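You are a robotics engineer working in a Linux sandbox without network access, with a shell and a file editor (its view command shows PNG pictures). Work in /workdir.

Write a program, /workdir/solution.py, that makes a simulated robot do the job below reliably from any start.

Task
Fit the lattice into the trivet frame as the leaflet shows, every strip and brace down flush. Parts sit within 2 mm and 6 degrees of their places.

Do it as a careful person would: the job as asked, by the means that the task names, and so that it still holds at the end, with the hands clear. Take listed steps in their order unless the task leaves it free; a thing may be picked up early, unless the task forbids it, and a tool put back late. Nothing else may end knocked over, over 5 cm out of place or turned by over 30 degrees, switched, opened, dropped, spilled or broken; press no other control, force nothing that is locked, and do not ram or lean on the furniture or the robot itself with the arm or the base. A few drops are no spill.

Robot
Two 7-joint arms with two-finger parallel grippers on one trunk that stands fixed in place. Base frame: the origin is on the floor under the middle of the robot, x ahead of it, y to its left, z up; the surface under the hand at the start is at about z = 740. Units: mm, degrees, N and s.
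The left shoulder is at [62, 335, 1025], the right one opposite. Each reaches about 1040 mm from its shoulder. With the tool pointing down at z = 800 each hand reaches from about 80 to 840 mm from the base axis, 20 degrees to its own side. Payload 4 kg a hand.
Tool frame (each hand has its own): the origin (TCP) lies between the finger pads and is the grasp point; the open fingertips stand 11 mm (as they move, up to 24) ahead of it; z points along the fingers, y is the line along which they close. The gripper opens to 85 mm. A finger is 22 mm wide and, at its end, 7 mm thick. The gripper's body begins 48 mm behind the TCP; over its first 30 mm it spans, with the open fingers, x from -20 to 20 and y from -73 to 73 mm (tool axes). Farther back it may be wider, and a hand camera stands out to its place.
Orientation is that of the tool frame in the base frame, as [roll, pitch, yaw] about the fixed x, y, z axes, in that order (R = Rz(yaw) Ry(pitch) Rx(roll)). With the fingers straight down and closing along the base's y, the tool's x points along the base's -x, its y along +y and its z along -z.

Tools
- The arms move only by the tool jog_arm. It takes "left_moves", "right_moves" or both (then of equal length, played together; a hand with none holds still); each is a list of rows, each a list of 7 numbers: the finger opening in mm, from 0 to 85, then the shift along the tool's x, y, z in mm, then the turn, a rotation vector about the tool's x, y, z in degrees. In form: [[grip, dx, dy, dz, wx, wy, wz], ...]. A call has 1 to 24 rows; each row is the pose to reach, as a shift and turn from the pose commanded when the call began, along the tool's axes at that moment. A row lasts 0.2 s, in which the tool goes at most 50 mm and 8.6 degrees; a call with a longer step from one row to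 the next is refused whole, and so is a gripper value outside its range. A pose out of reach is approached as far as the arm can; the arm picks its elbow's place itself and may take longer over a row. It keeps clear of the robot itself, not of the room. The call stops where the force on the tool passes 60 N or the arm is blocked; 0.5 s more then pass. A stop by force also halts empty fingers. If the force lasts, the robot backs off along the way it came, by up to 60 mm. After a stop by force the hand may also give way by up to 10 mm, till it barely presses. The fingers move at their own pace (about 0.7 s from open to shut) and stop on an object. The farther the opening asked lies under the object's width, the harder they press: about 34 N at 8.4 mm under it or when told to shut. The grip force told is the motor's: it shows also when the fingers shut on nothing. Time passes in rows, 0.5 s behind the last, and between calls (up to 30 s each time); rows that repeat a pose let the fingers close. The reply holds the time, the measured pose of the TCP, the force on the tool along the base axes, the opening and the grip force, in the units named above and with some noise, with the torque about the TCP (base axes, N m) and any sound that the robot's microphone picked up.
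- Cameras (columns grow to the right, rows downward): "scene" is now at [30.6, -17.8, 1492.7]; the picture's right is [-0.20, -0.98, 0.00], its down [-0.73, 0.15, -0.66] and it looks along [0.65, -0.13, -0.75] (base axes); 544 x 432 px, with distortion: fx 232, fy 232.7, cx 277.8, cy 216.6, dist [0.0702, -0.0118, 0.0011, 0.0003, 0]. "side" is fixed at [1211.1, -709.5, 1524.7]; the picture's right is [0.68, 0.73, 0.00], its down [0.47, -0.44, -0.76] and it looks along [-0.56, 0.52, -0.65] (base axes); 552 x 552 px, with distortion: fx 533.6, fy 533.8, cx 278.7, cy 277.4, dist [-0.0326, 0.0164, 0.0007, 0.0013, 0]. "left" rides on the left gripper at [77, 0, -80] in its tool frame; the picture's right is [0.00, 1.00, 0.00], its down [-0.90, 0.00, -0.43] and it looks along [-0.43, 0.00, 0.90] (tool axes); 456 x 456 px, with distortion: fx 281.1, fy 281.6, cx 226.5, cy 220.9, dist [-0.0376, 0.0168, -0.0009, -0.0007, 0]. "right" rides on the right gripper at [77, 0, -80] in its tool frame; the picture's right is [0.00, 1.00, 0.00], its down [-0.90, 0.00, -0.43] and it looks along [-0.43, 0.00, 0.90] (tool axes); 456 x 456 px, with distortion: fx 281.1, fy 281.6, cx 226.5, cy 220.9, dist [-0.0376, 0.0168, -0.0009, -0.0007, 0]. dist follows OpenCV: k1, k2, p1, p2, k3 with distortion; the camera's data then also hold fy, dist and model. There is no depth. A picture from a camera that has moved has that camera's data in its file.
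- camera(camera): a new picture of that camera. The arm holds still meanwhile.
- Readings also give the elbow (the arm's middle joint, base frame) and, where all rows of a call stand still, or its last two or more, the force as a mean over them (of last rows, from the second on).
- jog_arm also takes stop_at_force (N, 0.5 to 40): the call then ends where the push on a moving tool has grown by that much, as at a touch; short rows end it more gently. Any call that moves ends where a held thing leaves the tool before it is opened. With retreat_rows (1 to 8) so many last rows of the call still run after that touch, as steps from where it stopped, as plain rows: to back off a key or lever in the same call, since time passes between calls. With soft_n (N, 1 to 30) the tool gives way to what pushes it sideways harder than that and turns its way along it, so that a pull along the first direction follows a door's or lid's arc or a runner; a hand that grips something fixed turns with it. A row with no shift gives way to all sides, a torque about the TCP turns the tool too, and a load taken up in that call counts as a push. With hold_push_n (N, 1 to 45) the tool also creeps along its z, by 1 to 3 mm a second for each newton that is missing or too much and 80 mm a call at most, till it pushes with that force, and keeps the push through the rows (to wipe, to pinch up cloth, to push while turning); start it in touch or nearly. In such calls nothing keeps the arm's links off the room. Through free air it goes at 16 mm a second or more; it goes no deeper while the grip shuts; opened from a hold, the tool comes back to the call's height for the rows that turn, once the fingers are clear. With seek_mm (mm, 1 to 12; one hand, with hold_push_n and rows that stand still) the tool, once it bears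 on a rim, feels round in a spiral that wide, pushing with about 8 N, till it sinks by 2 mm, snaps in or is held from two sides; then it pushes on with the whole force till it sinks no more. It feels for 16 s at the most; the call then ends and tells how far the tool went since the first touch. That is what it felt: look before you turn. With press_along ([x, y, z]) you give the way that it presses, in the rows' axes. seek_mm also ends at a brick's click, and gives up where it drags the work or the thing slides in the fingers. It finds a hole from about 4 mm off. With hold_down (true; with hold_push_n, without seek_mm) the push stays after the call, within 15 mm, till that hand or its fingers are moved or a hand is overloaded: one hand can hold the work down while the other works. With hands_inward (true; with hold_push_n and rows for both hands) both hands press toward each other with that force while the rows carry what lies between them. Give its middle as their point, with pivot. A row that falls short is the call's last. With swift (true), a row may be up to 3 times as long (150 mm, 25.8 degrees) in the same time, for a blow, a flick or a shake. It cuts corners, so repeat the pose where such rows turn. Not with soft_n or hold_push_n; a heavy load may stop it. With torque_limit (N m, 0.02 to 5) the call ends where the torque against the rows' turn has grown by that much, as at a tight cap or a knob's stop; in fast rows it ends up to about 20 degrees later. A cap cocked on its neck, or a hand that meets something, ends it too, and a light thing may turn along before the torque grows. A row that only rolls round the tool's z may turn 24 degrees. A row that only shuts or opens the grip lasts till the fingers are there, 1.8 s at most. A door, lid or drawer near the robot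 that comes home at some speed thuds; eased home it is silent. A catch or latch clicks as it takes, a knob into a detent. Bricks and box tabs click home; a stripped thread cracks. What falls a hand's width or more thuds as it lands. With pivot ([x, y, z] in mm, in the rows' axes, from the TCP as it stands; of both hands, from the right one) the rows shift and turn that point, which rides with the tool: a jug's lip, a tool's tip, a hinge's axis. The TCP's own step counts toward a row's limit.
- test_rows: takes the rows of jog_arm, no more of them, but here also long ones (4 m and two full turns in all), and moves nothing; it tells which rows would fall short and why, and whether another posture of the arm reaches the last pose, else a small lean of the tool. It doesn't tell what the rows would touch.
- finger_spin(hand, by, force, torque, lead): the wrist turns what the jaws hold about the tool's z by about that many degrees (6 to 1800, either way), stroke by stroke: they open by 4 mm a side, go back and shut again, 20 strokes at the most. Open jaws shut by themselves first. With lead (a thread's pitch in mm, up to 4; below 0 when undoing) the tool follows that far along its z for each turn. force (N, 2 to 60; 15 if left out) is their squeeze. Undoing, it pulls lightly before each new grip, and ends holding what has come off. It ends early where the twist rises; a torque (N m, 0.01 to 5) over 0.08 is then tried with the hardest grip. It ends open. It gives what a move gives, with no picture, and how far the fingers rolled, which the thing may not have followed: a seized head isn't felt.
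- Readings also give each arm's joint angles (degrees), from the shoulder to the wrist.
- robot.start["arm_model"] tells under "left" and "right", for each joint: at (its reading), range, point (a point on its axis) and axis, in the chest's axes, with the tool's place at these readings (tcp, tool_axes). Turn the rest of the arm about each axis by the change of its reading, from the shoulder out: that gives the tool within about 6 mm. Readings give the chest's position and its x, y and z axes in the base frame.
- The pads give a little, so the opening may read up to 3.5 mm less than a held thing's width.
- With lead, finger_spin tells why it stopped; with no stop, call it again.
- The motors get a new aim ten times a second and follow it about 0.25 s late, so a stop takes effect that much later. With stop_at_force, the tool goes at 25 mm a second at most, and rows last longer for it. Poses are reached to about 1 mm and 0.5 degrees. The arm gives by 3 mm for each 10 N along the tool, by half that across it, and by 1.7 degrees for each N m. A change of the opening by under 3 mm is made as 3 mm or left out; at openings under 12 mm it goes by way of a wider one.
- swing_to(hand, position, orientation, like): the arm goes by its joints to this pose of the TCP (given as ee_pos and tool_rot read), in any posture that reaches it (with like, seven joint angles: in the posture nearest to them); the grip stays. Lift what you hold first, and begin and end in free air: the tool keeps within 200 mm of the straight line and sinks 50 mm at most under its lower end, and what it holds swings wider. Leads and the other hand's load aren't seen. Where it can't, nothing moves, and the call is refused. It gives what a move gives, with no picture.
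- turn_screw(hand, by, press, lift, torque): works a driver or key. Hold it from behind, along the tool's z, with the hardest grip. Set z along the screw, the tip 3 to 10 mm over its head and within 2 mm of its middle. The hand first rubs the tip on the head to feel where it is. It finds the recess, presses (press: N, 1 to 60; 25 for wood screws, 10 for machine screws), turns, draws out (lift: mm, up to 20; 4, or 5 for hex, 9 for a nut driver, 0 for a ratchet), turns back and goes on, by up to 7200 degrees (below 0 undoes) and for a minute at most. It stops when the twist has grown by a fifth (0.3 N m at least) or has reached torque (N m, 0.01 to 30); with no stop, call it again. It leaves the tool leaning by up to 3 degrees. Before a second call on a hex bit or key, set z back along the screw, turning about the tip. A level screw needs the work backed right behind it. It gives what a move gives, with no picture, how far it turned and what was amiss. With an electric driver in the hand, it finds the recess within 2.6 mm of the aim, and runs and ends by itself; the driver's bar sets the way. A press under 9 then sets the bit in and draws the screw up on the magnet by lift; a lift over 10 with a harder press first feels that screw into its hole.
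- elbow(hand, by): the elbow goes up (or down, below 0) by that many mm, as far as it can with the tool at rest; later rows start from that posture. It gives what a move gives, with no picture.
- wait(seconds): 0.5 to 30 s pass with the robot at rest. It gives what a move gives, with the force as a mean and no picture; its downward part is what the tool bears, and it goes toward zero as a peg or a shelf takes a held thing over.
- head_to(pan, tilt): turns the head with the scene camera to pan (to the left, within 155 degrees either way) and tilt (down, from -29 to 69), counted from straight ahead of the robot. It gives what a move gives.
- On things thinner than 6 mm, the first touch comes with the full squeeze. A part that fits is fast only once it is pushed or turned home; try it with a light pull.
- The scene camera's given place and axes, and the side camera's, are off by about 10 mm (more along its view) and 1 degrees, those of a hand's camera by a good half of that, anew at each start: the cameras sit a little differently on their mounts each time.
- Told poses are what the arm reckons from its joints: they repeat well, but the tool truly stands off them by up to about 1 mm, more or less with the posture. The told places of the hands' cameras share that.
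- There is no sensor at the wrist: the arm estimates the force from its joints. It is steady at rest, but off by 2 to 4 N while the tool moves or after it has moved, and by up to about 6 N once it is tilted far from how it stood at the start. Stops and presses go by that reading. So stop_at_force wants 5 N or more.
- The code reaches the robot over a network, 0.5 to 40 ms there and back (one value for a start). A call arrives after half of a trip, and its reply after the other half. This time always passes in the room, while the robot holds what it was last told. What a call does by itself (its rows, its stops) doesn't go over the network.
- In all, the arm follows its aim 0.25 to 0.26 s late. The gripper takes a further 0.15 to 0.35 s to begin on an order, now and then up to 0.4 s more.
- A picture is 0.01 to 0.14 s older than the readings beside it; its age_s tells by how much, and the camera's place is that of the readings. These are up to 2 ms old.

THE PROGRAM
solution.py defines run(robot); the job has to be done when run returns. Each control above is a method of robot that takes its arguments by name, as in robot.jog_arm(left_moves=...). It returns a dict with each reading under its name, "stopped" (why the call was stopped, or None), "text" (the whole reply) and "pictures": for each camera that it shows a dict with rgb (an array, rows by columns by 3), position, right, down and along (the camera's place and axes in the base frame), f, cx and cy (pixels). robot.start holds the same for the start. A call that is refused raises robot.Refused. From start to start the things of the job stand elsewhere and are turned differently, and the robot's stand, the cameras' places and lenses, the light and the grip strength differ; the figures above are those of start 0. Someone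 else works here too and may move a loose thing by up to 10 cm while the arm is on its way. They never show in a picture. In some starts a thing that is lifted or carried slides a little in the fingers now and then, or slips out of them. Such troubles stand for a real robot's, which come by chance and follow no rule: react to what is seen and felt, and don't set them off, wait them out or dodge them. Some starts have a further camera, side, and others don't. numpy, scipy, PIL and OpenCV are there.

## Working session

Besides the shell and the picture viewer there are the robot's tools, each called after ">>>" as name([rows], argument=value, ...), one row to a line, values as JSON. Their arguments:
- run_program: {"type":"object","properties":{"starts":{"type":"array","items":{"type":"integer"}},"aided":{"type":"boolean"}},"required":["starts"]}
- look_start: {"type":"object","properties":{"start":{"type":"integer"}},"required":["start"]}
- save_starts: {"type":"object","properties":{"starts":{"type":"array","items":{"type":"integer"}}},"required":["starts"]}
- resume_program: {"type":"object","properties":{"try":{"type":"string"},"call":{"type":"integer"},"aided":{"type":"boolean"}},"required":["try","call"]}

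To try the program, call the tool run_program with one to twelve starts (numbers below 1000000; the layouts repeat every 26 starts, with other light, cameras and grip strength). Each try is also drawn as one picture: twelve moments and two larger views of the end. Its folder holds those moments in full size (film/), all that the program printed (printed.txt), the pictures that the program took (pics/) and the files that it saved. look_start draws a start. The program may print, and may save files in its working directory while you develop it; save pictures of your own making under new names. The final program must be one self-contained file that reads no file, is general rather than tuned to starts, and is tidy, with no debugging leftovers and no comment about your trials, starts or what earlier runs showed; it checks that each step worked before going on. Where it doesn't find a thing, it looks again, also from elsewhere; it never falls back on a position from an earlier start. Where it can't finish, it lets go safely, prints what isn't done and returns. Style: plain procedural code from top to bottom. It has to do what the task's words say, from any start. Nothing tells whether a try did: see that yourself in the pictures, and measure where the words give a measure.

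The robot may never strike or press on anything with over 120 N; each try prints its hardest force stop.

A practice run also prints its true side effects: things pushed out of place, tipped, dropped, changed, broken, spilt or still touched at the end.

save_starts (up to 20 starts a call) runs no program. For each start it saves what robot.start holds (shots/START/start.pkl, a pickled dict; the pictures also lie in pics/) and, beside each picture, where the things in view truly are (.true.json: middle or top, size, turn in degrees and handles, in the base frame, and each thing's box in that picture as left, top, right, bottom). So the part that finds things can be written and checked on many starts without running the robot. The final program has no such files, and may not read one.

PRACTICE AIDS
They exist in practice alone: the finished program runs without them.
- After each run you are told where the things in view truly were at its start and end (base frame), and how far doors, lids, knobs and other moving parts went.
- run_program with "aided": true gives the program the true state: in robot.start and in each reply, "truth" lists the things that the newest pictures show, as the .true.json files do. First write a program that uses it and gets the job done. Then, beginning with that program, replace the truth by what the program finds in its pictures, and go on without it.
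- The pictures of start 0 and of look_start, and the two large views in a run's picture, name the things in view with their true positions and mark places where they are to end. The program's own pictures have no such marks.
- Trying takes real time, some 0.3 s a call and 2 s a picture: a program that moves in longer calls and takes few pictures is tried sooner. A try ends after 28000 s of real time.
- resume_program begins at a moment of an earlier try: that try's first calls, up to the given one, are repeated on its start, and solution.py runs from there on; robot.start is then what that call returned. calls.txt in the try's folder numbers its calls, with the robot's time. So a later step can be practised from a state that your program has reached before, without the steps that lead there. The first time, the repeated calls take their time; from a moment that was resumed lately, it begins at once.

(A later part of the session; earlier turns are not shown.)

```bash
cd /workdir && cat dev/c_vis.py
```

```text
# ---------------------------------------------------------------- pictures and edge fitting

def told_pose(picture):
    axes = np.stack([picture["right"], picture["down"], picture["along"]], 1)
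    return pose(picture["position"], Rotation.from_matrix(axes).as_rotvec(degrees=True))


def look(job, hand):
    """A new picture from a hand's camera, with all that is needed to measure in it."""
    picture = job.robot.camera(camera=hand)["pictures"][hand]
    other = OTHER[hand]
    tool = told_pose(picture) @ inv(job.eye[hand])
    return Thing(hand=hand, picture=picture, tool=tool, told=told_pose(picture),
                 image=cv2.GaussianBlur(picture["rgb"].astype(np.float32), (0, 0), 0.7),
                 fingers=placed(tool, finger_boxes(job.read[hand + "_grip_width"])),
                 other_arm=placed(tool_pose(job, other), hand_boxes(job.read[other + "_grip_width"])))


def camera_pose(job, view):
    return view.told @ job.mount[view.hand]


def pixels(view, Q):
    """Pixels of points that are given in the camera's axes."""
    p = view.picture
    depth = np.maximum(Q[..., 2], 1e-3)
    x, y = Q[..., 0] / depth, Q[..., 1] / depth
    k1, k2, p1, p2, k3 = (float(k) for k in p["dist"])
    r = np.minimum(x * x + y * y, 2.0)
    stretch = 1 + r * (k1 + r * (k2 + r * k3))
    return np.stack([p["cx"] + p["f"] * (x * stretch + 2 * p1 * x * y + p2 * (r + 2 * x * x)),
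                     p["cy"] + p["fy"] * (y * stretch + 2 * p2 * x * y + p1 * (r + 2 * y * y))], -1)


def in_sight(job, view, points, blockers=None, border=3, hands=True):
    """Pixels of base-frame points, and which of the points the view shows."""
    camera = camera_pose(job, view)
    at = pixels(view, apply(inv(camera), points))
    shown = ((at > border) & (at < np.array(view.image.shape[1::-1]) - 1 - border)).all(-1)
    B = [grown(view.fingers, job.mount_doubt), grown(view.other_arm, job.mount_doubt + 1)] if hands else [boxes()]
    B.append(leaflet_boxes(job))
    if blockers is not None:
        B.append(blockers)
    shown[shown] = ~hidden(camera[:3, 3], points[shown], np.vstack(B))
    return at, shown


def sample(image, at):
    """The image's values at an array of pixels."""
    flat = at.reshape(-1, 2).astype(np.float32)
    padded = np.resize(flat, (len(flat) // 512 + 1, 512, 2))
    values = cv2.remap(image, padded, None, cv2.INTER_LINEAR, borderMode=cv2.BORDER_REPLICATE)
    return values.reshape((-1,) + image.shape[2:])[:len(flat)].reshape(at.shape[:-1] + image.shape[2:])


def seen_edges(job, view, shape, T, blockers=None):
    """The edge samples of a shape at T that the view shows as clean steps."""
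    edges = shape["edges"]
    camera = camera_pose(job, view)
    sight = apply(inv(T), camera[:3, 3]) - edges[:, :3]
    distance = norm(sight, axis=1)
    facing = np.stack([dot(sight, edges[:, 6:9]), dot(sight, edges[:, 9:12])], 1) / distance[:, None]
    width = facing * edges[:, 12:14] * view.picture["f"] / distance[:, None]
    clean = (width.max(1) > 2.0) & (norm(np.cross(sight, edges[:, 3:6]), axis=1) > 0.25 * distance)
    edges, width = edges[clean], width[clean]
    B = placed(T, grown(shape["solid"], -0.2))
    points = apply(T, edges[:, :3])
    shown = in_sight(job, view, points, B if blockers is None else np.vstack([B, blockers]))[1]
    edges, width = edges[shown], width[shown].min(1)
    outward = edges[:, 6:9] + edges[:, 9:12]
    return Thing(view=view, eye=inv(camera), points=edges[:, :3] - EASED * outward, along=edges[:, 3:6],
                 outward=outward, outline=width < 1.5, weight=np.where((width > 0.3) & (width < 3.0), 0.25, 1.0))


def edge_geometry(seen, T):
    """Pixels and outward normals of seen edge samples, and their shifts per unit of pose change and of swelling."""
    M = seen.eye @ T
    at = pixels(seen.view, apply(M, seen.points))
    shifts = np.stack([pixels(seen.view, apply(M, seen.points + 0.1 * axis)) - at for axis in np.eye(3)], -1) * 10
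    tangent = unit((shifts @ seen.along[..., None])[..., 0])
    normal = tangent[:, ::-1] * (1, -1)
    normal *= np.where(dot(normal, (shifts @ seen.outward[..., None])[..., 0]) < 0, -1, 1)[:, None]
    per_mm = (normal[:, None] @ shifts)[:, 0]
    return at, normal, np.c_[per_mm, np.radians(np.cross(seen.points, per_mm)), dot(per_mm, seen.outward)]


def across(image, at, normal, steps):
    """The image along each normal, averaged a little along the edge."""
    middle = at[:, None] + normal[:, None] * steps[:, None]
    tangent = normal[:, None, ::-1] * (1, -1)
    return sum(sample(image, middle + k * tangent) for k in (-1, 0, 1)) / 3


def step_strength(profile, span):
    """How much of an edge there is, from 0 to 1, between samples that lie `span` apart."""
    logs = np.log(profile[..., :3] + 25)
    change = norm(logs[:, span:] - logs[:, :-span], axis=-1)
    return change / (change + 0.15)


def search_pose(job, views, shape, T, spread, blockers=None):
    """The pose near T, within about `spread`, at which the shape's edges best meet the pictures'."""
    spread = np.array(spread, float)
    gains, slopes = [], []
    steps = np.arange(-30.0, 31.0)
    for view in views:
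        seen = seen_edges(job, view, shape, T, blockers)
        if len(seen.points) > 5:
            some = np.linspace(0, len(seen.points) - 1, min(len(seen.points), 900 // len(views))).astype(int)
            at, normal, slope = (values[some] for values in edge_geometry(seen, T))
            gains.append(step_strength(across(view.image, at, normal, np.r_[-31, steps, 31]), 2))
            slopes.append(slope[:, :6])
    if not gains:
        return T
    gain, slope = np.vstack(gains), np.vstack(slopes)
    gain[:, [0, -1]] = 0.2
    rows = np.arange(len(gain)) * len(steps)
    middle, scatter = np.zeros(6), np.diag(spread ** 2)
    for _ in range(8):
        tries = job.random.multivariate_normal(middle, scatter, 400)
        blur = max(0.3, 0.25 * np.std((tries - middle) @ slope.T))
        smooth = cv2.GaussianBlur(gain, (2 * int(3 * blur) + 3, 1), blur).ravel()
        index = np.clip(tries @ slope.T + 30.5, 0, 60).astype(int)
        scores = smooth[index + rows].mean(1) - 0.002 * ((tries / spread) ** 2).sum(1)
        best = tries[np.argsort(-scores)[:25]]
        middle, scatter = best.mean(0), 1.3 * np.cov(best.T) + 0.05 * scatter
    return nudged(T, middle)


def edge_offsets(seen, T, reach):
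    """How far, in pixels, the picture's edge lies from each sample; with its contrast and the pose's slopes."""
    at, normal, slope = edge_geometry(seen, T)
    steps = np.arange(-reach - 1, reach + 1.1, 0.5)
    profile = across(seen.view.image, at, normal, steps)
    change = norm(profile[:, 2:] - profile[:, :-2], axis=-1)
    before, here, after, steps = change[:, :-2], change[:, 1:-1], change[:, 2:], steps[2:-2]
    peaks = np.where((here >= before) & (here > after), here, 0) * np.exp(-0.5 * (steps / reach) ** 2)
    pick = np.arange(len(at)), peaks.argmax(1)
    fraction = 0.25 * (before - after)[pick] / np.minimum((before - 2 * here + after)[pick], -1e-6)
    contrast = np.where(peaks[pick] > 0, here[pick], 0)
    return steps[pick[1]] + np.clip(fraction, -0.5, 0.5), contrast, slope


def fit_pose(job, views, shape, T, doubt, blockers=None, about=None, reaches=(3, 2, 1.5, 1.5)):
    """Fits a shape's edges to the views, from T on. `doubt` tells how far off `about` (or T) may be."""
    about = T if about is None else about
    prior = 1 / np.r_[doubt, 0.15] ** 2
    seens = [seen_edges(job, view, shape, T, blockers) for view in views]
    seens = [seen for seen in seens if len(seen.points) > 5]
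    if not seens:
        return Thing(pose=T, support=0.0, count=0, firmness=np.diag(prior[:6]))
    trust = np.concatenate([seen.weight for seen in seens])
    for reach in reaches:
        miss, contrast, slope = (np.concatenate(c) for c in zip(*[edge_offsets(seen, T, reach) for seen in seens]))
        drift, step = np.r_[offset(about, T), 0], np.zeros(7)
        for _ in range(4):
            left = miss - slope @ step
            weight = trust * contrast ** 2 / (contrast ** 2 + 60) / (1 + (3 * left / reach) ** 2) ** 2
            firmness = slope.T @ (weight[:, None] * slope) + np.diag(prior)
            step = np.linalg.solve(firmness, slope.T @ (weight * miss) - prior * drift)
        T = nudged(T, step[:6])
    good = (np.abs(miss - slope @ step) < 0.8) & (contrast > 5)
    return Thing(pose=T, support=np.average(good, weights=trust), count=len(good), firmness=inv(inv(firmness)[:6, :6]))


# ---------------------------------------------------------------- finding the large things

AREA = np.array([[330.0, -660.0], [960.0, 660.0]])
WARMTH, REDNESS, GREENNESS = (1, 0, -1), (1, -1, 0), (-0.5, 1, -0.5)
CLOTH = 0.42


def tint(view, weights):
    """A mix of the logarithms of red, green and blue, for each pixel."""
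    return np.log(view.image + 20) @ np.array(weights, np.float32)


def area_points(cell, height):
    x, y = (np.arange(low, high, cell) for low, high in AREA.T)
    return grid(x, y, [height]), (len(x), len(y))


def top_view(job, views, images, height, cell):
    """Mean of the views' images on a level plane over the work area, and where any of them shows it."""
    points, size = area_points(cell, height)
    total, count = np.zeros(len(points), np.float32), np.zeros(len(points), np.float32)
    for view, image in zip(views, images):
        at, shown = in_sight(job, view, points)
        total[shown] += sample(image, at[shown])
        count += shown
    return (total / np.maximum(count, 1)).reshape(size), (count > 0).astype(np.float32).reshape(size)


def find_rectangle(job, values, shown, cell, half, band, turns):
    """Level pose at which a rim of width `band` round a rectangle stands out most in a top view."""
    size = int((norm(half) + 20) / cell)
    around = grid(*[np.arange(-size, size + 1) * cell] * 2, [0])
    best = (-np.inf, None)
    for turn in turns:
        local = apply(pose(turn=(0, 0, -turn)), around)[:, :2].reshape(2 * size + 1, -1, 2)
        beyond = np.abs(local) - half
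        depth = -beyond.max(-1)
        rim = (depth > 0) & (depth < band)
        beside = (depth > -14) & (depth < band + 14) & ~rim
        score = 0
        for side in (beyond[..., 0] > beyond[..., 1], beyond[..., 0] <= beyond[..., 1]):
            means, cover = [], 1
            for region in (rim & side, beside & side):
                kernel = region.astype(np.float32) / region.sum()
                share = cv2.filter2D(shown, -1, kernel, borderType=cv2.BORDER_CONSTANT)
                means.append(cv2.filter2D(values, -1, kernel, borderType=cv2.BORDER_CONSTANT) / (share + 1e-3))
                cover = np.minimum(cover, share)
            score = score + np.sqrt(np.maximum((means[0] - means[1]) * np.clip(2.5 * cover - 0.75, 0, 1), 0)) / 2
        if score.max() ** 2 > best[0]:
            cells = np.array(np.unravel_index(score.argmax(), score.shape))
            best = (score.max() ** 2, pose(np.r_[AREA[0] + cell * cells, job.bench], (0, 0, turn)))
    return best


def find_frame(job, views, least=0.7):
    """Pose of the frame, but for quarter turns, from its reddish rim; None if it isn't in the views."""
    redness = [np.clip(tint(view, REDNESS), -0.1, 0.45) for view in views]
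    fits = []
    for height in job.mount_doubt * np.array([0.0, -1.4, 1.4]):
        values, shown = top_view(job, views, redness, job.bench + RIM + height, 4.0)
        score, T = find_rectangle(job, values, shown, 4.0, (103, 103), 14, np.arange(-45, 45, 4))
        if score > 0.06:
            doubt = 0.5 + job.mount_doubt / 2
            T = search_pose(job, views, SHAPES["frame"], raised(T, height), (3, 3, doubt, 0.4, 0.4, 1.5))
            fits.append(fit_pose(job, views, SHAPES["frame"], T, (9, 9, 2 * doubt, 2, 2, 4)))
            if fits[-1].support > 0.95 or job.mount_doubt == 0:
                break
    return max([fit for fit in fits if fit.support > least and fit.count > 200], key=lambda fit: fit.support, default=None)


def solve_mounts(job, views, fits):
    """The cameras' true places on the hands, the frame's pose and each view's misfit, from fits of the frame in single views."""
    seen = [inv(camera_pose(job, view)) @ fit.pose for view, fit in zip(views, fits)]
    arm_doubt = np.diag(np.array([0.4, 0.4, 0.4, 0.06, 0.06, 0.06]) ** 2)
    weights = [np.linalg.cholesky(inv(inv(fit.firmness) + arm_doubt)).T for fit in fits]
    level = pose(np.r_[fits[0].pose[:2, 3], BENCH], (0, 0, heading(fits[0].pose)))

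    def unpack(x):
        return {"left": nudged(np.eye(4), x[:6]), "right": nudged(np.eye(4), x[6:12])}, nudged(level, x[12:])

    def misses(x):
        mount, frame = unpack(x)
        rows = [x[:12] / np.tile((10, 10, 15, 1.5, 1.5, 1.5), 2), x[14:17] / (0.5, 0.05, 0.05)]
        for view, M, weight in zip(views, seen, weights):
            miss = offset(frame, view.told @ mount[view.hand] @ M)
            rows.append(weight @ miss)
        return np.concatenate(rows)

    solved = least_squares(misses, np.zeros(18), loss="soft_l1", f_scale=2.0)
    return *unpack(solved.x), np.abs(solved.fun[15:]).reshape(-1, 6).max(1)


def heading(T):
    return np.degrees(np.arctan2(T[1, 0], T[0, 0]))


def find_leaflet(job, views):
    """Pose of the leaflet, which stands facing the frame, from the dark pictures on its sheet."""
    spots = np.array([(-150, 194, 34, 1.0), (-49, 193, 34, 0.45), (52, 193, 34, 0.45), (153, 193, 34, 0.45),
                      (-148, 58, 34, 0.4), (-21, 72, 54, 1.0), (131, 66, 58, 1.0)])
    sheet = grid(np.arange(-198, 199, 18), np.arange(12, 240, 18), [0])
    inside = spots[:, 2] - norm(sheet[:, None, :2] - spots[:, :2], axis=-1)
    ink = (np.clip(0.5 + inside / 16, 0, 1) * spots[:, 3]).max(1)
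    sheet = apply(LEAFLET_FACE, sheet)
    darkness = [cv2.GaussianBlur(-tint(view, (0, 1, 0)), (0, 0), 3.0) for view in views]
    masks = [open_pixels(job, view, boxes()) for view in views]

    def stands(rows):
        turn = pose(job.frame[:3, 3], rows[:, 2:] * UP)
        return turn @ pose(np.c_[-rows[:, 0], rows[:, 1], np.zeros(len(rows))])

    def likeness(rows, some):
        T = stands(rows).astype(np.float32)
        points = sheet[some].astype(np.float32) @ T[:, :3, :3].transpose(0, 2, 1) + T[:, None, :3, 3]
        total, count = np.zeros((2,) + points.shape[:2], np.float32)
        for view, dark, free in zip(views, darkness, masks):
            eye = inv(camera_pose(job, view)).astype(np.float32)
            at = pixels(view, points @ eye[:3, :3].T + eye[:3, 3])
            shown = sample(free, at) > 0.99
            total += shown * sample(dark, at)
            count += shown
        weight = np.minimum(count, 2)
        share = weight / (weight.sum(1, keepdims=True) + 1e-3)
        a, b = (v - dot(v, share)[:, None] for v in (total / np.maximum(count, 1), ink[some]))
        match = dot(a * b, share) / np.sqrt((dot(a * a, share) + 0.02) * (dot(b * b, share) + 0.01))
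        return match * np.sqrt(np.minimum((count > 0).mean(1) / 0.5, 1))

    rows = grid(np.arange(110, 460, 16), np.arange(-250, 251, 20), np.arange(0, 360, 6))
    scores = np.concatenate([likeness(some, slice(0, None, 3)) for some in np.array_split(rows, 12)])
    for scale in (1.0, 0.5, 0.25):
        rows = np.repeat(rows[np.argsort(-scores)[:20]], 60, 0)
        rows += job.random.normal(0, scale * np.array([8, 14, 3]), rows.shape)
        scores = likeness(rows, slice(None))
    log("leaflet", round(scores.max(), 2), stands(rows)[scores.argmax(), :2, 3], round(heading(stands(rows)[scores.argmax()])))
    return stands(rows)[scores.argmax()] if scores.max() > 0.55 else None


def open_pixels(job, view, blockers, step=4):
    """1 where the picture shows the room, 0 on its border and where it shows fingers or one of the boxes."""
    height, width = view.image.shape[:2]
    p, camera = view.picture, camera_pose(job, view)
    at = grid(np.arange(0, height, step), np.arange(0, width, step))[:, ::-1] + (step - 1) / 2
    rays = np.c_[np.zeros((len(at), 2)), np.ones(len(at))]
    for _ in range(3):
        rays[:, :2] += (at - pixels(view, rays)) / p["f"]
    B = np.vstack([grown(view.fingers, job.mount_doubt + 1), blockers])
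    free = ~hidden(camera[:3, 3], apply(camera, 900 * rays), B)
    free = cv2.resize(free.reshape(len(range(0, height, step)), -1).astype(np.float32), (width, height))
    free[[0, -1]] = free[:, [0, -1]] = 0
    return free
```

```bash
cd /workdir && cat dev/c_vis2.py dev/d_scan.py
```

```text
def square_frame(job, views):
    """Turns the frame's own axes so that x runs between the deep notches, which take the bearers."""
    marks = grid([89.0], (PITCH * np.array([-1, 0, 1])[:, None] + (-8, 0, 8)).ravel(), [14.0])
    depth = [[], []]
    for quarter in range(4):
        T = job.frame @ pose(turn=90 * quarter * UP)
        for view in views:
            at, shown = in_sight(job, view, apply(T, marks))
            facing = unit(apply(inv(T), view.told[:3, 3]) - marks)[:, 0] < -0.35
            light = sample(tint(view, (1, 0, 0)), at).reshape(3, 3)
            depth[quarter % 2] += list((light @ (0.5, -1, 0.5))[(shown & facing).reshape(3, 3).all(1)])
    log("notches", [(len(d), round(float(np.median(d)), 3)) for d in depth])
    if np.median(depth[1]) > np.median(depth[0]):
        job.frame = job.frame @ pose(turn=90 * UP)


def learn_white(job, views):
    """Notes the bench's own colour as each camera sees it."""
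    for hand in HANDS:
        colours = np.vstack([view.image[::4, ::4].reshape(-1, 3) for view in views if view.hand == hand])
        job.white[hand] = np.median(np.log(colours[colours[:, 1] >= np.percentile(colours[:, 1], 75)] + 20), 0)


def shade(job, view, weights):
    """A tint, counted from that of the bench."""
    return tint(view, weights) - np.float32(job.white[view.hand] @ weights)


def find_clutter(job, views):
    """Spots that the views show to be covered by the blue cloth, that they don't show, or that lie far out."""
    cloth = [np.float32(shade(job, view, WARMTH) < -CLOTH) for view in views]
    values, shown = top_view(job, views, cloth, job.bench + 10, 15.0)
    spots = area_points(15.0, job.bench)[0]
    return spots[(values > 0.4).ravel() | (shown == 0).ravel() | (np.abs(spots[:, 1] - job.frame[1, 3]) > 630)]


def board_likeness(job, view):
    """How much each pixel looks like a board: bluer than the bench, or darker and without a colour."""
    warm, green, light = (shade(job, view, mix) for mix in (WARMTH, GREENNESS, (0, 1, 0)))
    plain = np.clip((0.14 - np.maximum(np.abs(green), warm)) / 0.05, 0, 1) * (warm > -CLOTH)
    return plain * (np.clip(-warm / 0.15, 0, 1) + np.clip(-light / 0.1 - 0.7, 0, 1))


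def find_boards(job, views):
    """The blue-grey boards on which the parts come, as far as the views show them."""
    values = top_view(job, views, [board_likeness(job, view) for view in views], job.bench + 11, 4.0)[0]
    spots = area_points(4.0, job.bench)[0]

    def blank(image, T, half):
        image[(np.abs(apply(inv(T), spots)[:, :2]) < half).all(1).reshape(image.shape)] = 0

    blank(values, job.frame, 106)
    values = cv2.morphologyEx(values, cv2.MORPH_CLOSE, np.ones((5, 5)))
    boards = []
    for kind in ("strip board", "brace board"):
        half = SHAPES[kind]["half"]
        fits, left = [], values.copy()
        for _ in range(3):
            T = find_rectangle(job, left, np.ones_like(left), 4.0, half, 200, np.arange(0, 180, 5))[1]
            blank(left, T, half)
            near = nearest_views(job, views, T[:3, 3], 5)
            for turn, spread in grid((0, 90), (6, 15)):
                found = search_pose(job, near, SHAPES[kind], T @ pose(turn=(0, 0, turn)), (spread, spread, 0.3, 0.1, 0.1, 2))
                fits.append(fit_pose(job, near, SHAPES[kind], found, (5, 5, 0.3, 0.03, 0.03, 3)))
        best = max(fits, key=lambda fit: fit.support * (fit.count > 300))
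        log(kind, [round(float(f.support), 2) for f in fits], best.pose[:3, 3], heading(best.pose))
        if best.support > 0.48:
            boards.append(Thing(kind=kind, pose=pose(np.r_[best.pose[:2, 3], job.bench], (0, 0, heading(best.pose)))))
            blank(values, best.pose, half)
    return boards


# ---------------------------------------------------------------- finding the parts

CELL = 2.5
LEVELS = np.arange(2.0, 47, 4)


def nearest_views(job, views, point, count):
    """The views, `count` at most, that show a point from nearest."""
    around = point + grid([-25, 0, 25], [-25, 0, 25], [0])
    worth = [in_sight(job, view, around)[1].mean() / norm(view.told[:3, 3] - point) for view in views]
    return [views[i] for i in np.argsort(worth)[::-1][:count] if worth[i] > 0]


def wood_maps(job, views):
    """Maps, for strips and for braces, of how much unknown wood the views agree on over each spot of the bench.

    Long straight runs of the braces' colour are the bench's own edging, and are left out.
    """
    spots, size = area_points(CELL, job.bench)
    total = np.zeros((len(LEVELS), len(spots), 3), np.float32)
    work = placed(job.frame, work_shape(job)["solid"][1:])
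    known = np.vstack([grown(work, 1.2), grown(loose_things(job), 1.2), leaflet_boxes(job, 3)])
    for view in views:
        warm, red = shade(job, view, WARMTH), shade(job, view, REDNESS)
        glare = view.image[..., 0] > 243
        cherry = np.clip(np.maximum(red - 0.2, glare * (warm - 0.33)) / 0.1, 0, 1)
        free = open_pixels(job, view, np.vstack([known, view.other_arm]), 2) > 0.9
        warm = cv2.GaussianBlur(np.maximum(warm, 0), (0, 0), 1.0)
        pale = np.clip((cv2.morphologyEx(warm, cv2.MORPH_TOPHAT, np.ones((35, 35))) - 0.02) / 0.07, 0, 1)
        image = np.float32(np.dstack([pale * (1 - cherry), cherry, free]) * free[..., None])
        eye = inv(camera_pose(job, view))
        near = np.nonzero(in_sight(job, view, spots + 20 * UP, border=-30, hands=False)[1])[0]
        for level, height in enumerate(LEVELS if len(near) else ()):
            total[level, near] += sample(image, pixels(view, apply(eye, spots[near] + height * UP)))
    agreed = np.clip((total[..., :2] / np.maximum(total[..., 2:], 1.5) - 0.45) / 0.45, 0, 1)
    pale, cherry = agreed.reshape(len(LEVELS), *size, 2).transpose(3, 0, 1, 2)
    edging = np.array([cv2.dilate(cv2.blur(cv2.dilate(level, np.ones((9, 5))), (1, 141)), np.ones((21, 5))) for level in cherry])
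    return pale, cherry * (edging < 0.6)


def best_bar(wood, half):
    """Score, middle and heading of the bar of that half length that stands out most in a map."""
    size = int((half + 14) / CELL)
    around = grid(*[np.arange(-size, size + 1) * CELL] * 2, [0])
    best = (-np.inf, None, None)
    for turn in np.arange(0, 180, 180 / half):
        along, aside = np.abs(apply(pose(turn=(0, 0, -turn)), around)[:, :2]).T
        core = np.exp(-0.5 * (aside / 2.5) ** 2)
        inside, beyond, beside = core * (along < half), core * (along > half + 4) * (along < half + 14), (np.abs(aside - 15) < 2.5) * (along < half)
        kernel = inside / inside.sum() - 0.45 * beyond / beyond.sum() - 0.4 * beside / beside.sum()
        score = cv2.filter2D(wood, -1, np.float32(kernel.reshape(2 * size + 1, -1)), borderType=cv2.BORDER_CONSTANT)
        if score.max() > best[0]:
            best = (score.max(), AREA[0] + CELL * np.array(np.unravel_index(score.argmax(), score.shape)), turn)
    return best


def evidence(fit):
    return fit.count * (fit.support - 0.6)


def settle(job, views, kind, T, spread, blockers):
    """Searches for a part near T and fits it. A fit that cuts into the bench or a board has no support."""
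    T = search_pose(job, views, SHAPES[kind], T, spread, blockers)
    fit = fit_pose(job, views, SHAPES[kind], T, (5, 5, 5, 8, 5, 5), blockers)
    fit.kind = kind
    if clearance(part_box(fit)[None], flat_things(job))[0] < -3:
        fit.support = 0.0
    return fit


def identify(job, views, kinds, middle, turn, heights):
    """The best fit of a part of one of the kinds that lies about there, whichever side is up, level or aslant."""
    blockers = np.vstack([grown(fixed_things(job), -0.3), loose_things(job)])
    views = nearest_views(job, views, np.r_[middle, job.bench + 15], 4 if "brace" in kinds else 5)
    half, fits = HALF[kinds[0]][0], []
    swing = np.degrees(3 / half)
    for rises in ((0,), (-9, 9), (-18, 18)):
        fits += [settle(job, views, kinds[0], pose(np.r_[middle, job.bench + height], (0, 0, turn))
                        @ pose(turn=(0, np.degrees(np.arcsin(rise / half)), 0)) @ pose(turn=(roll, 0, 0)),
                        (3, 3, 3, 12, 1.3 * swing, 1.3 * swing), blockers)
                 for height, roll, rise in grid(heights, (0, 45, 90, 135), rises) if height > abs(rise)]
        fits = sorted(fits, key=evidence)[-2:]
        fits += [settle(job, views, kind, fit.pose @ pose(turn=(roll, 0, 0)), (3, 0.7, 0.7, 4, swing / 2, swing / 3), blockers)
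                 for fit in fits for kind in kinds for roll in ((0,) if kind == "brace" else (0, 180))]
        if max(fits, key=evidence).support > 0.8:
            break
    return max(fits, key=evidence)


def rested(job, views, fit, blockers):
    """The fit laid level on the surface under it, if the views bear that out."""
    up = fit.pose[2, :3]
    axis = np.abs(up).argmax()
    levels = job.bench + HALF[fit.kind][axis] + np.array([0, 11, 16.5, RIM])
    level = levels[np.abs(levels - fit.pose[2, 3]).argmin()]
    if axis == 0 or abs(up[axis]) < 0.96 or abs(up[0]) * HALF[fit.kind][0] > 2 or abs(level - fit.pose[2, 3]) > 2.5:
        return fit
    roll = 90 * np.round(np.degrees(np.arctan2(up[1], up[2])) / 90)
    T = pose(np.r_[fit.pose[:2, 3], level], (0, 0, heading(fit.pose))) @ pose(turn=(roll, 0, 0))
    doubt = np.array([3, 3, 3, 0.01, 0.01, 0.01])
    doubt[[axis, axis + 3]] = 0.01, 3
    laid = fit_pose(job, views, SHAPES[fit.kind], T, doubt, blockers)
    laid.kind = fit.kind
    return laid if laid.support > fit.support - 0.08 else fit


def strip_kind(job, views, fit, blockers):
    """Tells a cross strip from an upturned bearer, and the other way round, by the step at its ends."""
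    def ends(kind, T):
        edges = SHAPES[kind]["edges"]
        shape = dict(SHAPES[kind], edges=edges[np.abs(edges[:, 0]) > 87])
        found = [edge_offsets(seen, T, 1.5) for seen in (seen_edges(job, view, shape, T, blockers) for view in views) if len(seen.points)]
        return sum((np.minimum(contrast / 25, 1) * (np.abs(miss) < 0.9) - 0.4).sum() for miss, contrast, _ in found)

    other = Thing(**vars(fit))
    other.kind, other.pose = "cross" if fit.kind == "bearer" else "bearer", fit.pose @ pose(turn=(180, 0, 0))
    log("   ends", [(f.kind, round(f.pose[2, 2]), round(float(ends(f.kind, f.pose)), 1)) for f in (fit, other)])
    return max((fit, other), key=lambda f: ends(f.kind, f.pose) + 2 * f.pose[2, 2])


def missing(job, kind):
    """How many parts of a kind are neither in place, nor in a hand, nor known to lie somewhere."""
    known = job.loose + [part for part in job.held.values() if part]
    return sum(slot.kind == kind and not slot.filled for slot in job.slots) - sum(part.kind == kind for part in known)


def lacking(job):
    return sum(missing(job, kind) for kind in HALF) > 0


def find_parts(job, views):
    """Adds the parts that the views show, and that aren't known yet, to the loose ones."""
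    spots, size = area_points(CELL, job.bench)
    for kinds, wood in zip((("cross", "bearer"), ("brace",)), wood_maps(job, views)):
        half = HALF[kinds[0]][0]
        for _ in range(22):
            if sum(missing(job, kind) for kind in kinds) <= 0:
                break
            score, middle, turn = best_bar(np.minimum(wood.sum(0), 2.5) / 2.5, half)
            if score < 0.2:
                break
            along, aside = np.abs(apply(inv(pose(np.r_[middle, 0], (0, 0, turn))), spots)[:, :2]).T.reshape(2, *size)
            profile = wood[:, (along < half) & (aside < 6)].mean(1)
            height = np.average(LEVELS, weights=profile ** 2 + 1e-9)
            fit = identify(job, views, kinds, middle, turn, [h for h in (5, 12, 20, 28, 35) if abs(h - height) < 12])
            apart = clearance(grown(part_box(fit), -2)[None], loose_things(job))[0] > 0
            log('  cand', round(score, 2), middle, round(turn), round(height), fit.kind, round(fit.support, 2), fit.count, fit.pose[:3, 3], apart)
            wood[:, (along < half + 3) & (aside < 5)] = 0
            if fit.support > 0.72 and fit.count > 60 and apart:
                job.loose.append(Thing(kind=fit.kind, pose=fit.pose, checked=False, views=nearest_views(job, views, fit.pose[:3, 3], 3)))
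                along, aside = np.abs(apply(inv(pose(fit.pose[:3, 3], (0, 0, heading(fit.pose)))), spots)[:, :2]).T.reshape(2, *size)
                wood[:, (along < half + 5) & (aside < 6 + 7 * abs(fit.pose[2, 1]))] = 0


# ---------------------------------------------------------------- getting to know the bench

EYE = np.array([77.0, 0.0, -80.0])
AIM = unit(np.array([-0.23, 0.0, 1.0]))


def go_to_see(job, hand, points, distance, directions=(-UP,), facing=None, avoid=None):
    """Takes a hand's camera to about that distance from the points, looking in one of the directions, if it can."""
    points = np.atleast_2d(points)
    leans = np.arange(-48, 49, 8)
    stances = grid([0], [0], [0], leans, leans, np.arange(-180, 180, 15))
    stances = stances[norm(stances[:, 3:5], axis=1) < 50]
    T = from_stance(stances)
    T[:, :3, 3] = points.mean(0) - T[:, :3, :3] @ (EYE + distance * AIM)
    askew = norm((T[:, :3, :3] @ AIM)[:, None] - unit(np.array(directions, float)), axis=-1).min(1)
    cost = 900 * askew + 0.3 * effort(job, hand, T)
    if facing is not None:
        cost += 3 * np.abs((stances[:, 5] - facing + 180) % 360 - 180)
    job.opening[hand] = 85.0
    other = np.vstack([arm_now(job, OTHER[hand]), boxes() if avoid is None else avoid])
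    order = np.argsort(cost)
    order = order[room_in_joints(job, hand, T[order]) > 2][:900]
    order = order[clearance(arm_boxes(job, hand, T[order], 85.0), np.vstack([surroundings(job), grown(other, 12)]), 20.0) > 15][:150]
    screens = np.vstack([placed(tool_pose(job, OTHER[hand]), hand_boxes(job.read[OTHER[hand] + "_grip_width"])), leaflet_boxes(job)])
    for i in order:
        cost[i] += 700 * hidden(apply(T[i], EYE), points, np.vstack([screens, placed(T[i], finger_boxes(85.0))])).mean()
    for goal in T[order[np.argsort(cost[order])][:24:6]]:
        poses = plan_route(job, hand, goal)
        if poses is not None:
            follow(job, hand, poses)
            return True
    return False


def look_at(job, hand, *where):
    return look(job, hand) if go_to_see(job, hand, *where) else None


def upright(job, hand, point, twist):
    """The tool pose at a point, with the fingers down, that asks that angle of the wrist."""
    return from_stance(np.r_[point, 0, 0, posture(job, hand, from_stance(np.r_[point, 0, 0, 0]))[3] - twist])


def overview(job, scatter):
    """Pictures all round from high above the bench."""
    way = {hand: SIDE[hand] * np.sign(job.read[hand + "_joint angles"][6]) for hand in HANDS}
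    for hand in HANDS:
        here = tool_pose(job, hand)
        slide(job, hand, raised(here, max(0.0, 1060 - here[2, 3])))
    for hand in sorted(HANDS, key=lambda hand: -SIDE[hand] * job.read[hand + "_ee_pos"][1]):
        travel(job, hand, upright(job, hand, (480, SIDE[hand] * 380, 1060), 135 * way[hand]))
    views = []
    for hand in HANDS:
        for x, y, twist in ((560, 230, 130), (600, 200, 42), (600, 170, -48), (580, 290, -130)):
            spot = np.array([x, SIDE[hand] * y, 1060]) + job.random.uniform(-1, 1, 3) * (scatter, scatter, 0)
            travel(job, hand, upright(job, hand, spot, twist * way[hand]))
            views.append(look(job, hand))
    return views


def match_cameras(job, views):
    """Works out from views of the frame how the cameras truly sit on the hands. Tells whether the views agree."""
    fits = [find_frame(job, [view]) for view in views]
    good = [(view, fit) for view, fit in zip(views, fits) if fit and fit.support > 0.85]
    if {view.hand for view, _ in good} != set(HANDS):
        return False
    mount, frame, misses = solve_mounts(job, *zip(*good))
    log("mount", len(good), misses.round(1), offset(np.eye(4), mount["left"]), offset(np.eye(4), mount["right"]), frame[:3, 3], heading(frame))
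    if (misses > 6).sum() > len(misses) / 8:
        return False
    job.mount, job.bench = mount, frame[2, 3]
    job.frame = pose(frame[:3, 3], (0, 0, heading(frame)))
    return True


def circle_frame(job):
    """Close views of the frame from all sides, by both hands."""
    views = []
    for hand in HANDS:
        park(job, OTHER[hand])
        s = SIDE[hand]
        for facing, direction in ((90 * s, (0.3, -0.6 * s, -1)), (0, (0, 0, -1)), (-90 * s, (0.2, 0, -1)), (180, (0.7, -0.2 * s, -1))):
            views.append(look_at(job, hand, job.frame[:3, 3] + RIM * UP, 230, [direction], facing))
    return [view for view in views if view]


def survey(job, scatter=0.0):
    """Pictures from above of all the bench within reach."""
    views = []
    for hand in HANDS[::-1]:
        park(job, OTHER[hand])
        for row, y in enumerate(SIDE[hand] * np.array([70, 210, 350, 490])):
            for x in (520, 660, 800)[::(-1) ** row]:
                views.append(look_at(job, hand, (x, y, job.bench) + job.random.normal(0, (scatter, scatter, 0)), 260))
    return [view for view in views if view]


def side_directions(T, slant):
    """Downward directions from which the faces of a part at T show."""
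    across_it = unit(np.cross(UP, T[:3, 0]))
    return [side * slant * across_it - UP for side in (-1, 1)]


def part_points(kind, T):
    return apply(T, np.outer((-1, -0.7, 0.7, 1), HALF[kind] * (1, 0, 0)))


def nearer_hand(job, point):
    """The hand on the side of the point, with the other one out of its way."""
    hand = "left" if point[1] > 0 else "right"
    make_room(job, hand, [from_stance(np.r_[point[:2], job.bench + 120, 0, 0, turn]) for turn in (0, 120, 240)])
    return hand


def forget(job, part):
    job.loose = [other for other in job.loose if other is not part]


def inspect(job, part):
    """Takes a close look at a newly found part, to be sure of its kind and pose; forgets it if it isn't there."""
    hand = nearer_hand(job, part.pose[:3, 3])
    slant = 0.25 + 0.5 * abs(part.pose[2, 2])
    view = look_at(job, hand, part_points(part.kind, part.pose), 135 + 0.6 * HALF[part.kind][0], side_directions(part.pose, slant))
    views = part.views + [view] * 2 if view else part.views
    blockers = np.vstack([grown(fixed_things(job), -0.3), loose_things(job, part)])
    swing = np.degrees(1.5 / HALF[part.kind][0])
    fit = max((settle(job, views, part.kind, part.pose @ pose(turn=(roll, 0, 0)), (1.5, 1, 1, 5, swing, swing), blockers)
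               for roll in (-15, 0, 15)), key=evidence)
    fit = rested(job, views, fit, blockers)
    if fit.kind != "brace":
        fit = strip_kind(job, views, fit, blockers)
    log("inspect", fit.kind, fit.pose[:3, 3], round(heading(fit.pose), 1), fit.pose[2, :3], round(fit.support, 2), view and view.n)
    part.kind, part.pose, part.checked = fit.kind, fit.pose, True
    if fit.support < 0.6:
        forget(job, part)


def take_stock(job, views):
    """Finds and inspects the loose parts that the views show."""
    find_parts(job, views)
    for part in sorted(job.loose, key=lambda part: (part.pose[1, 3] > 0, part.pose[0, 3])):
        if not part.checked:
            inspect(job, part)


def get_bearings(job):
    """Finds the frame and the leaflet from high above, and then measures the frame and the cameras from near."""
    for scatter in (0, 25, 40, 40):
        views = overview(job, scatter)
        if match_cameras(job, views):
            job.mount_doubt = 3.0
            job.leaflet = find_leaflet(job, views)
            if job.leaflet is not None:
                break
    else:
        raise Trouble("the frame or the leaflet was not found")
    for _ in range(3):
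        close = circle_frame(job)
        if match_cameras(job, views + close):
            job.mount_doubt = 0.0
            return square_frame(job, close)
        views = []
        check_frame(job)
    raise Trouble("the frame could not be measured")


def search_bench(job, scatter):
    """Forgets the loose parts, and finds them and the boards anew."""
    job.loose = []
    for spread in (scatter, 30):
        views = survey(job, spread)
        learn_white(job, views)
        job.boards, job.clutter = max(find_boards(job, views), job.boards, key=len), find_clutter(job, views)
        take_stock(job, views)
        if len(job.boards) == 2 and not lacking(job):
            return


def search_near(job, point):
    """Looks for missing parts round a point, in rings that widen, and at last all over the bench."""
    views = []
    for radius in (60, 150):
        for angle in np.radians((45, 135, 225, 315)) + radius / 115:
            spot = np.r_[point[:2] + radius * np.array([np.cos(angle), np.sin(angle)]), job.bench]
            views.append(look_at(job, nearer_hand(job, point), spot, 240))
        take_stock(job, [view for view in views if view])
        if not lacking(job):
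            return
    search_bench(job, 30)
```

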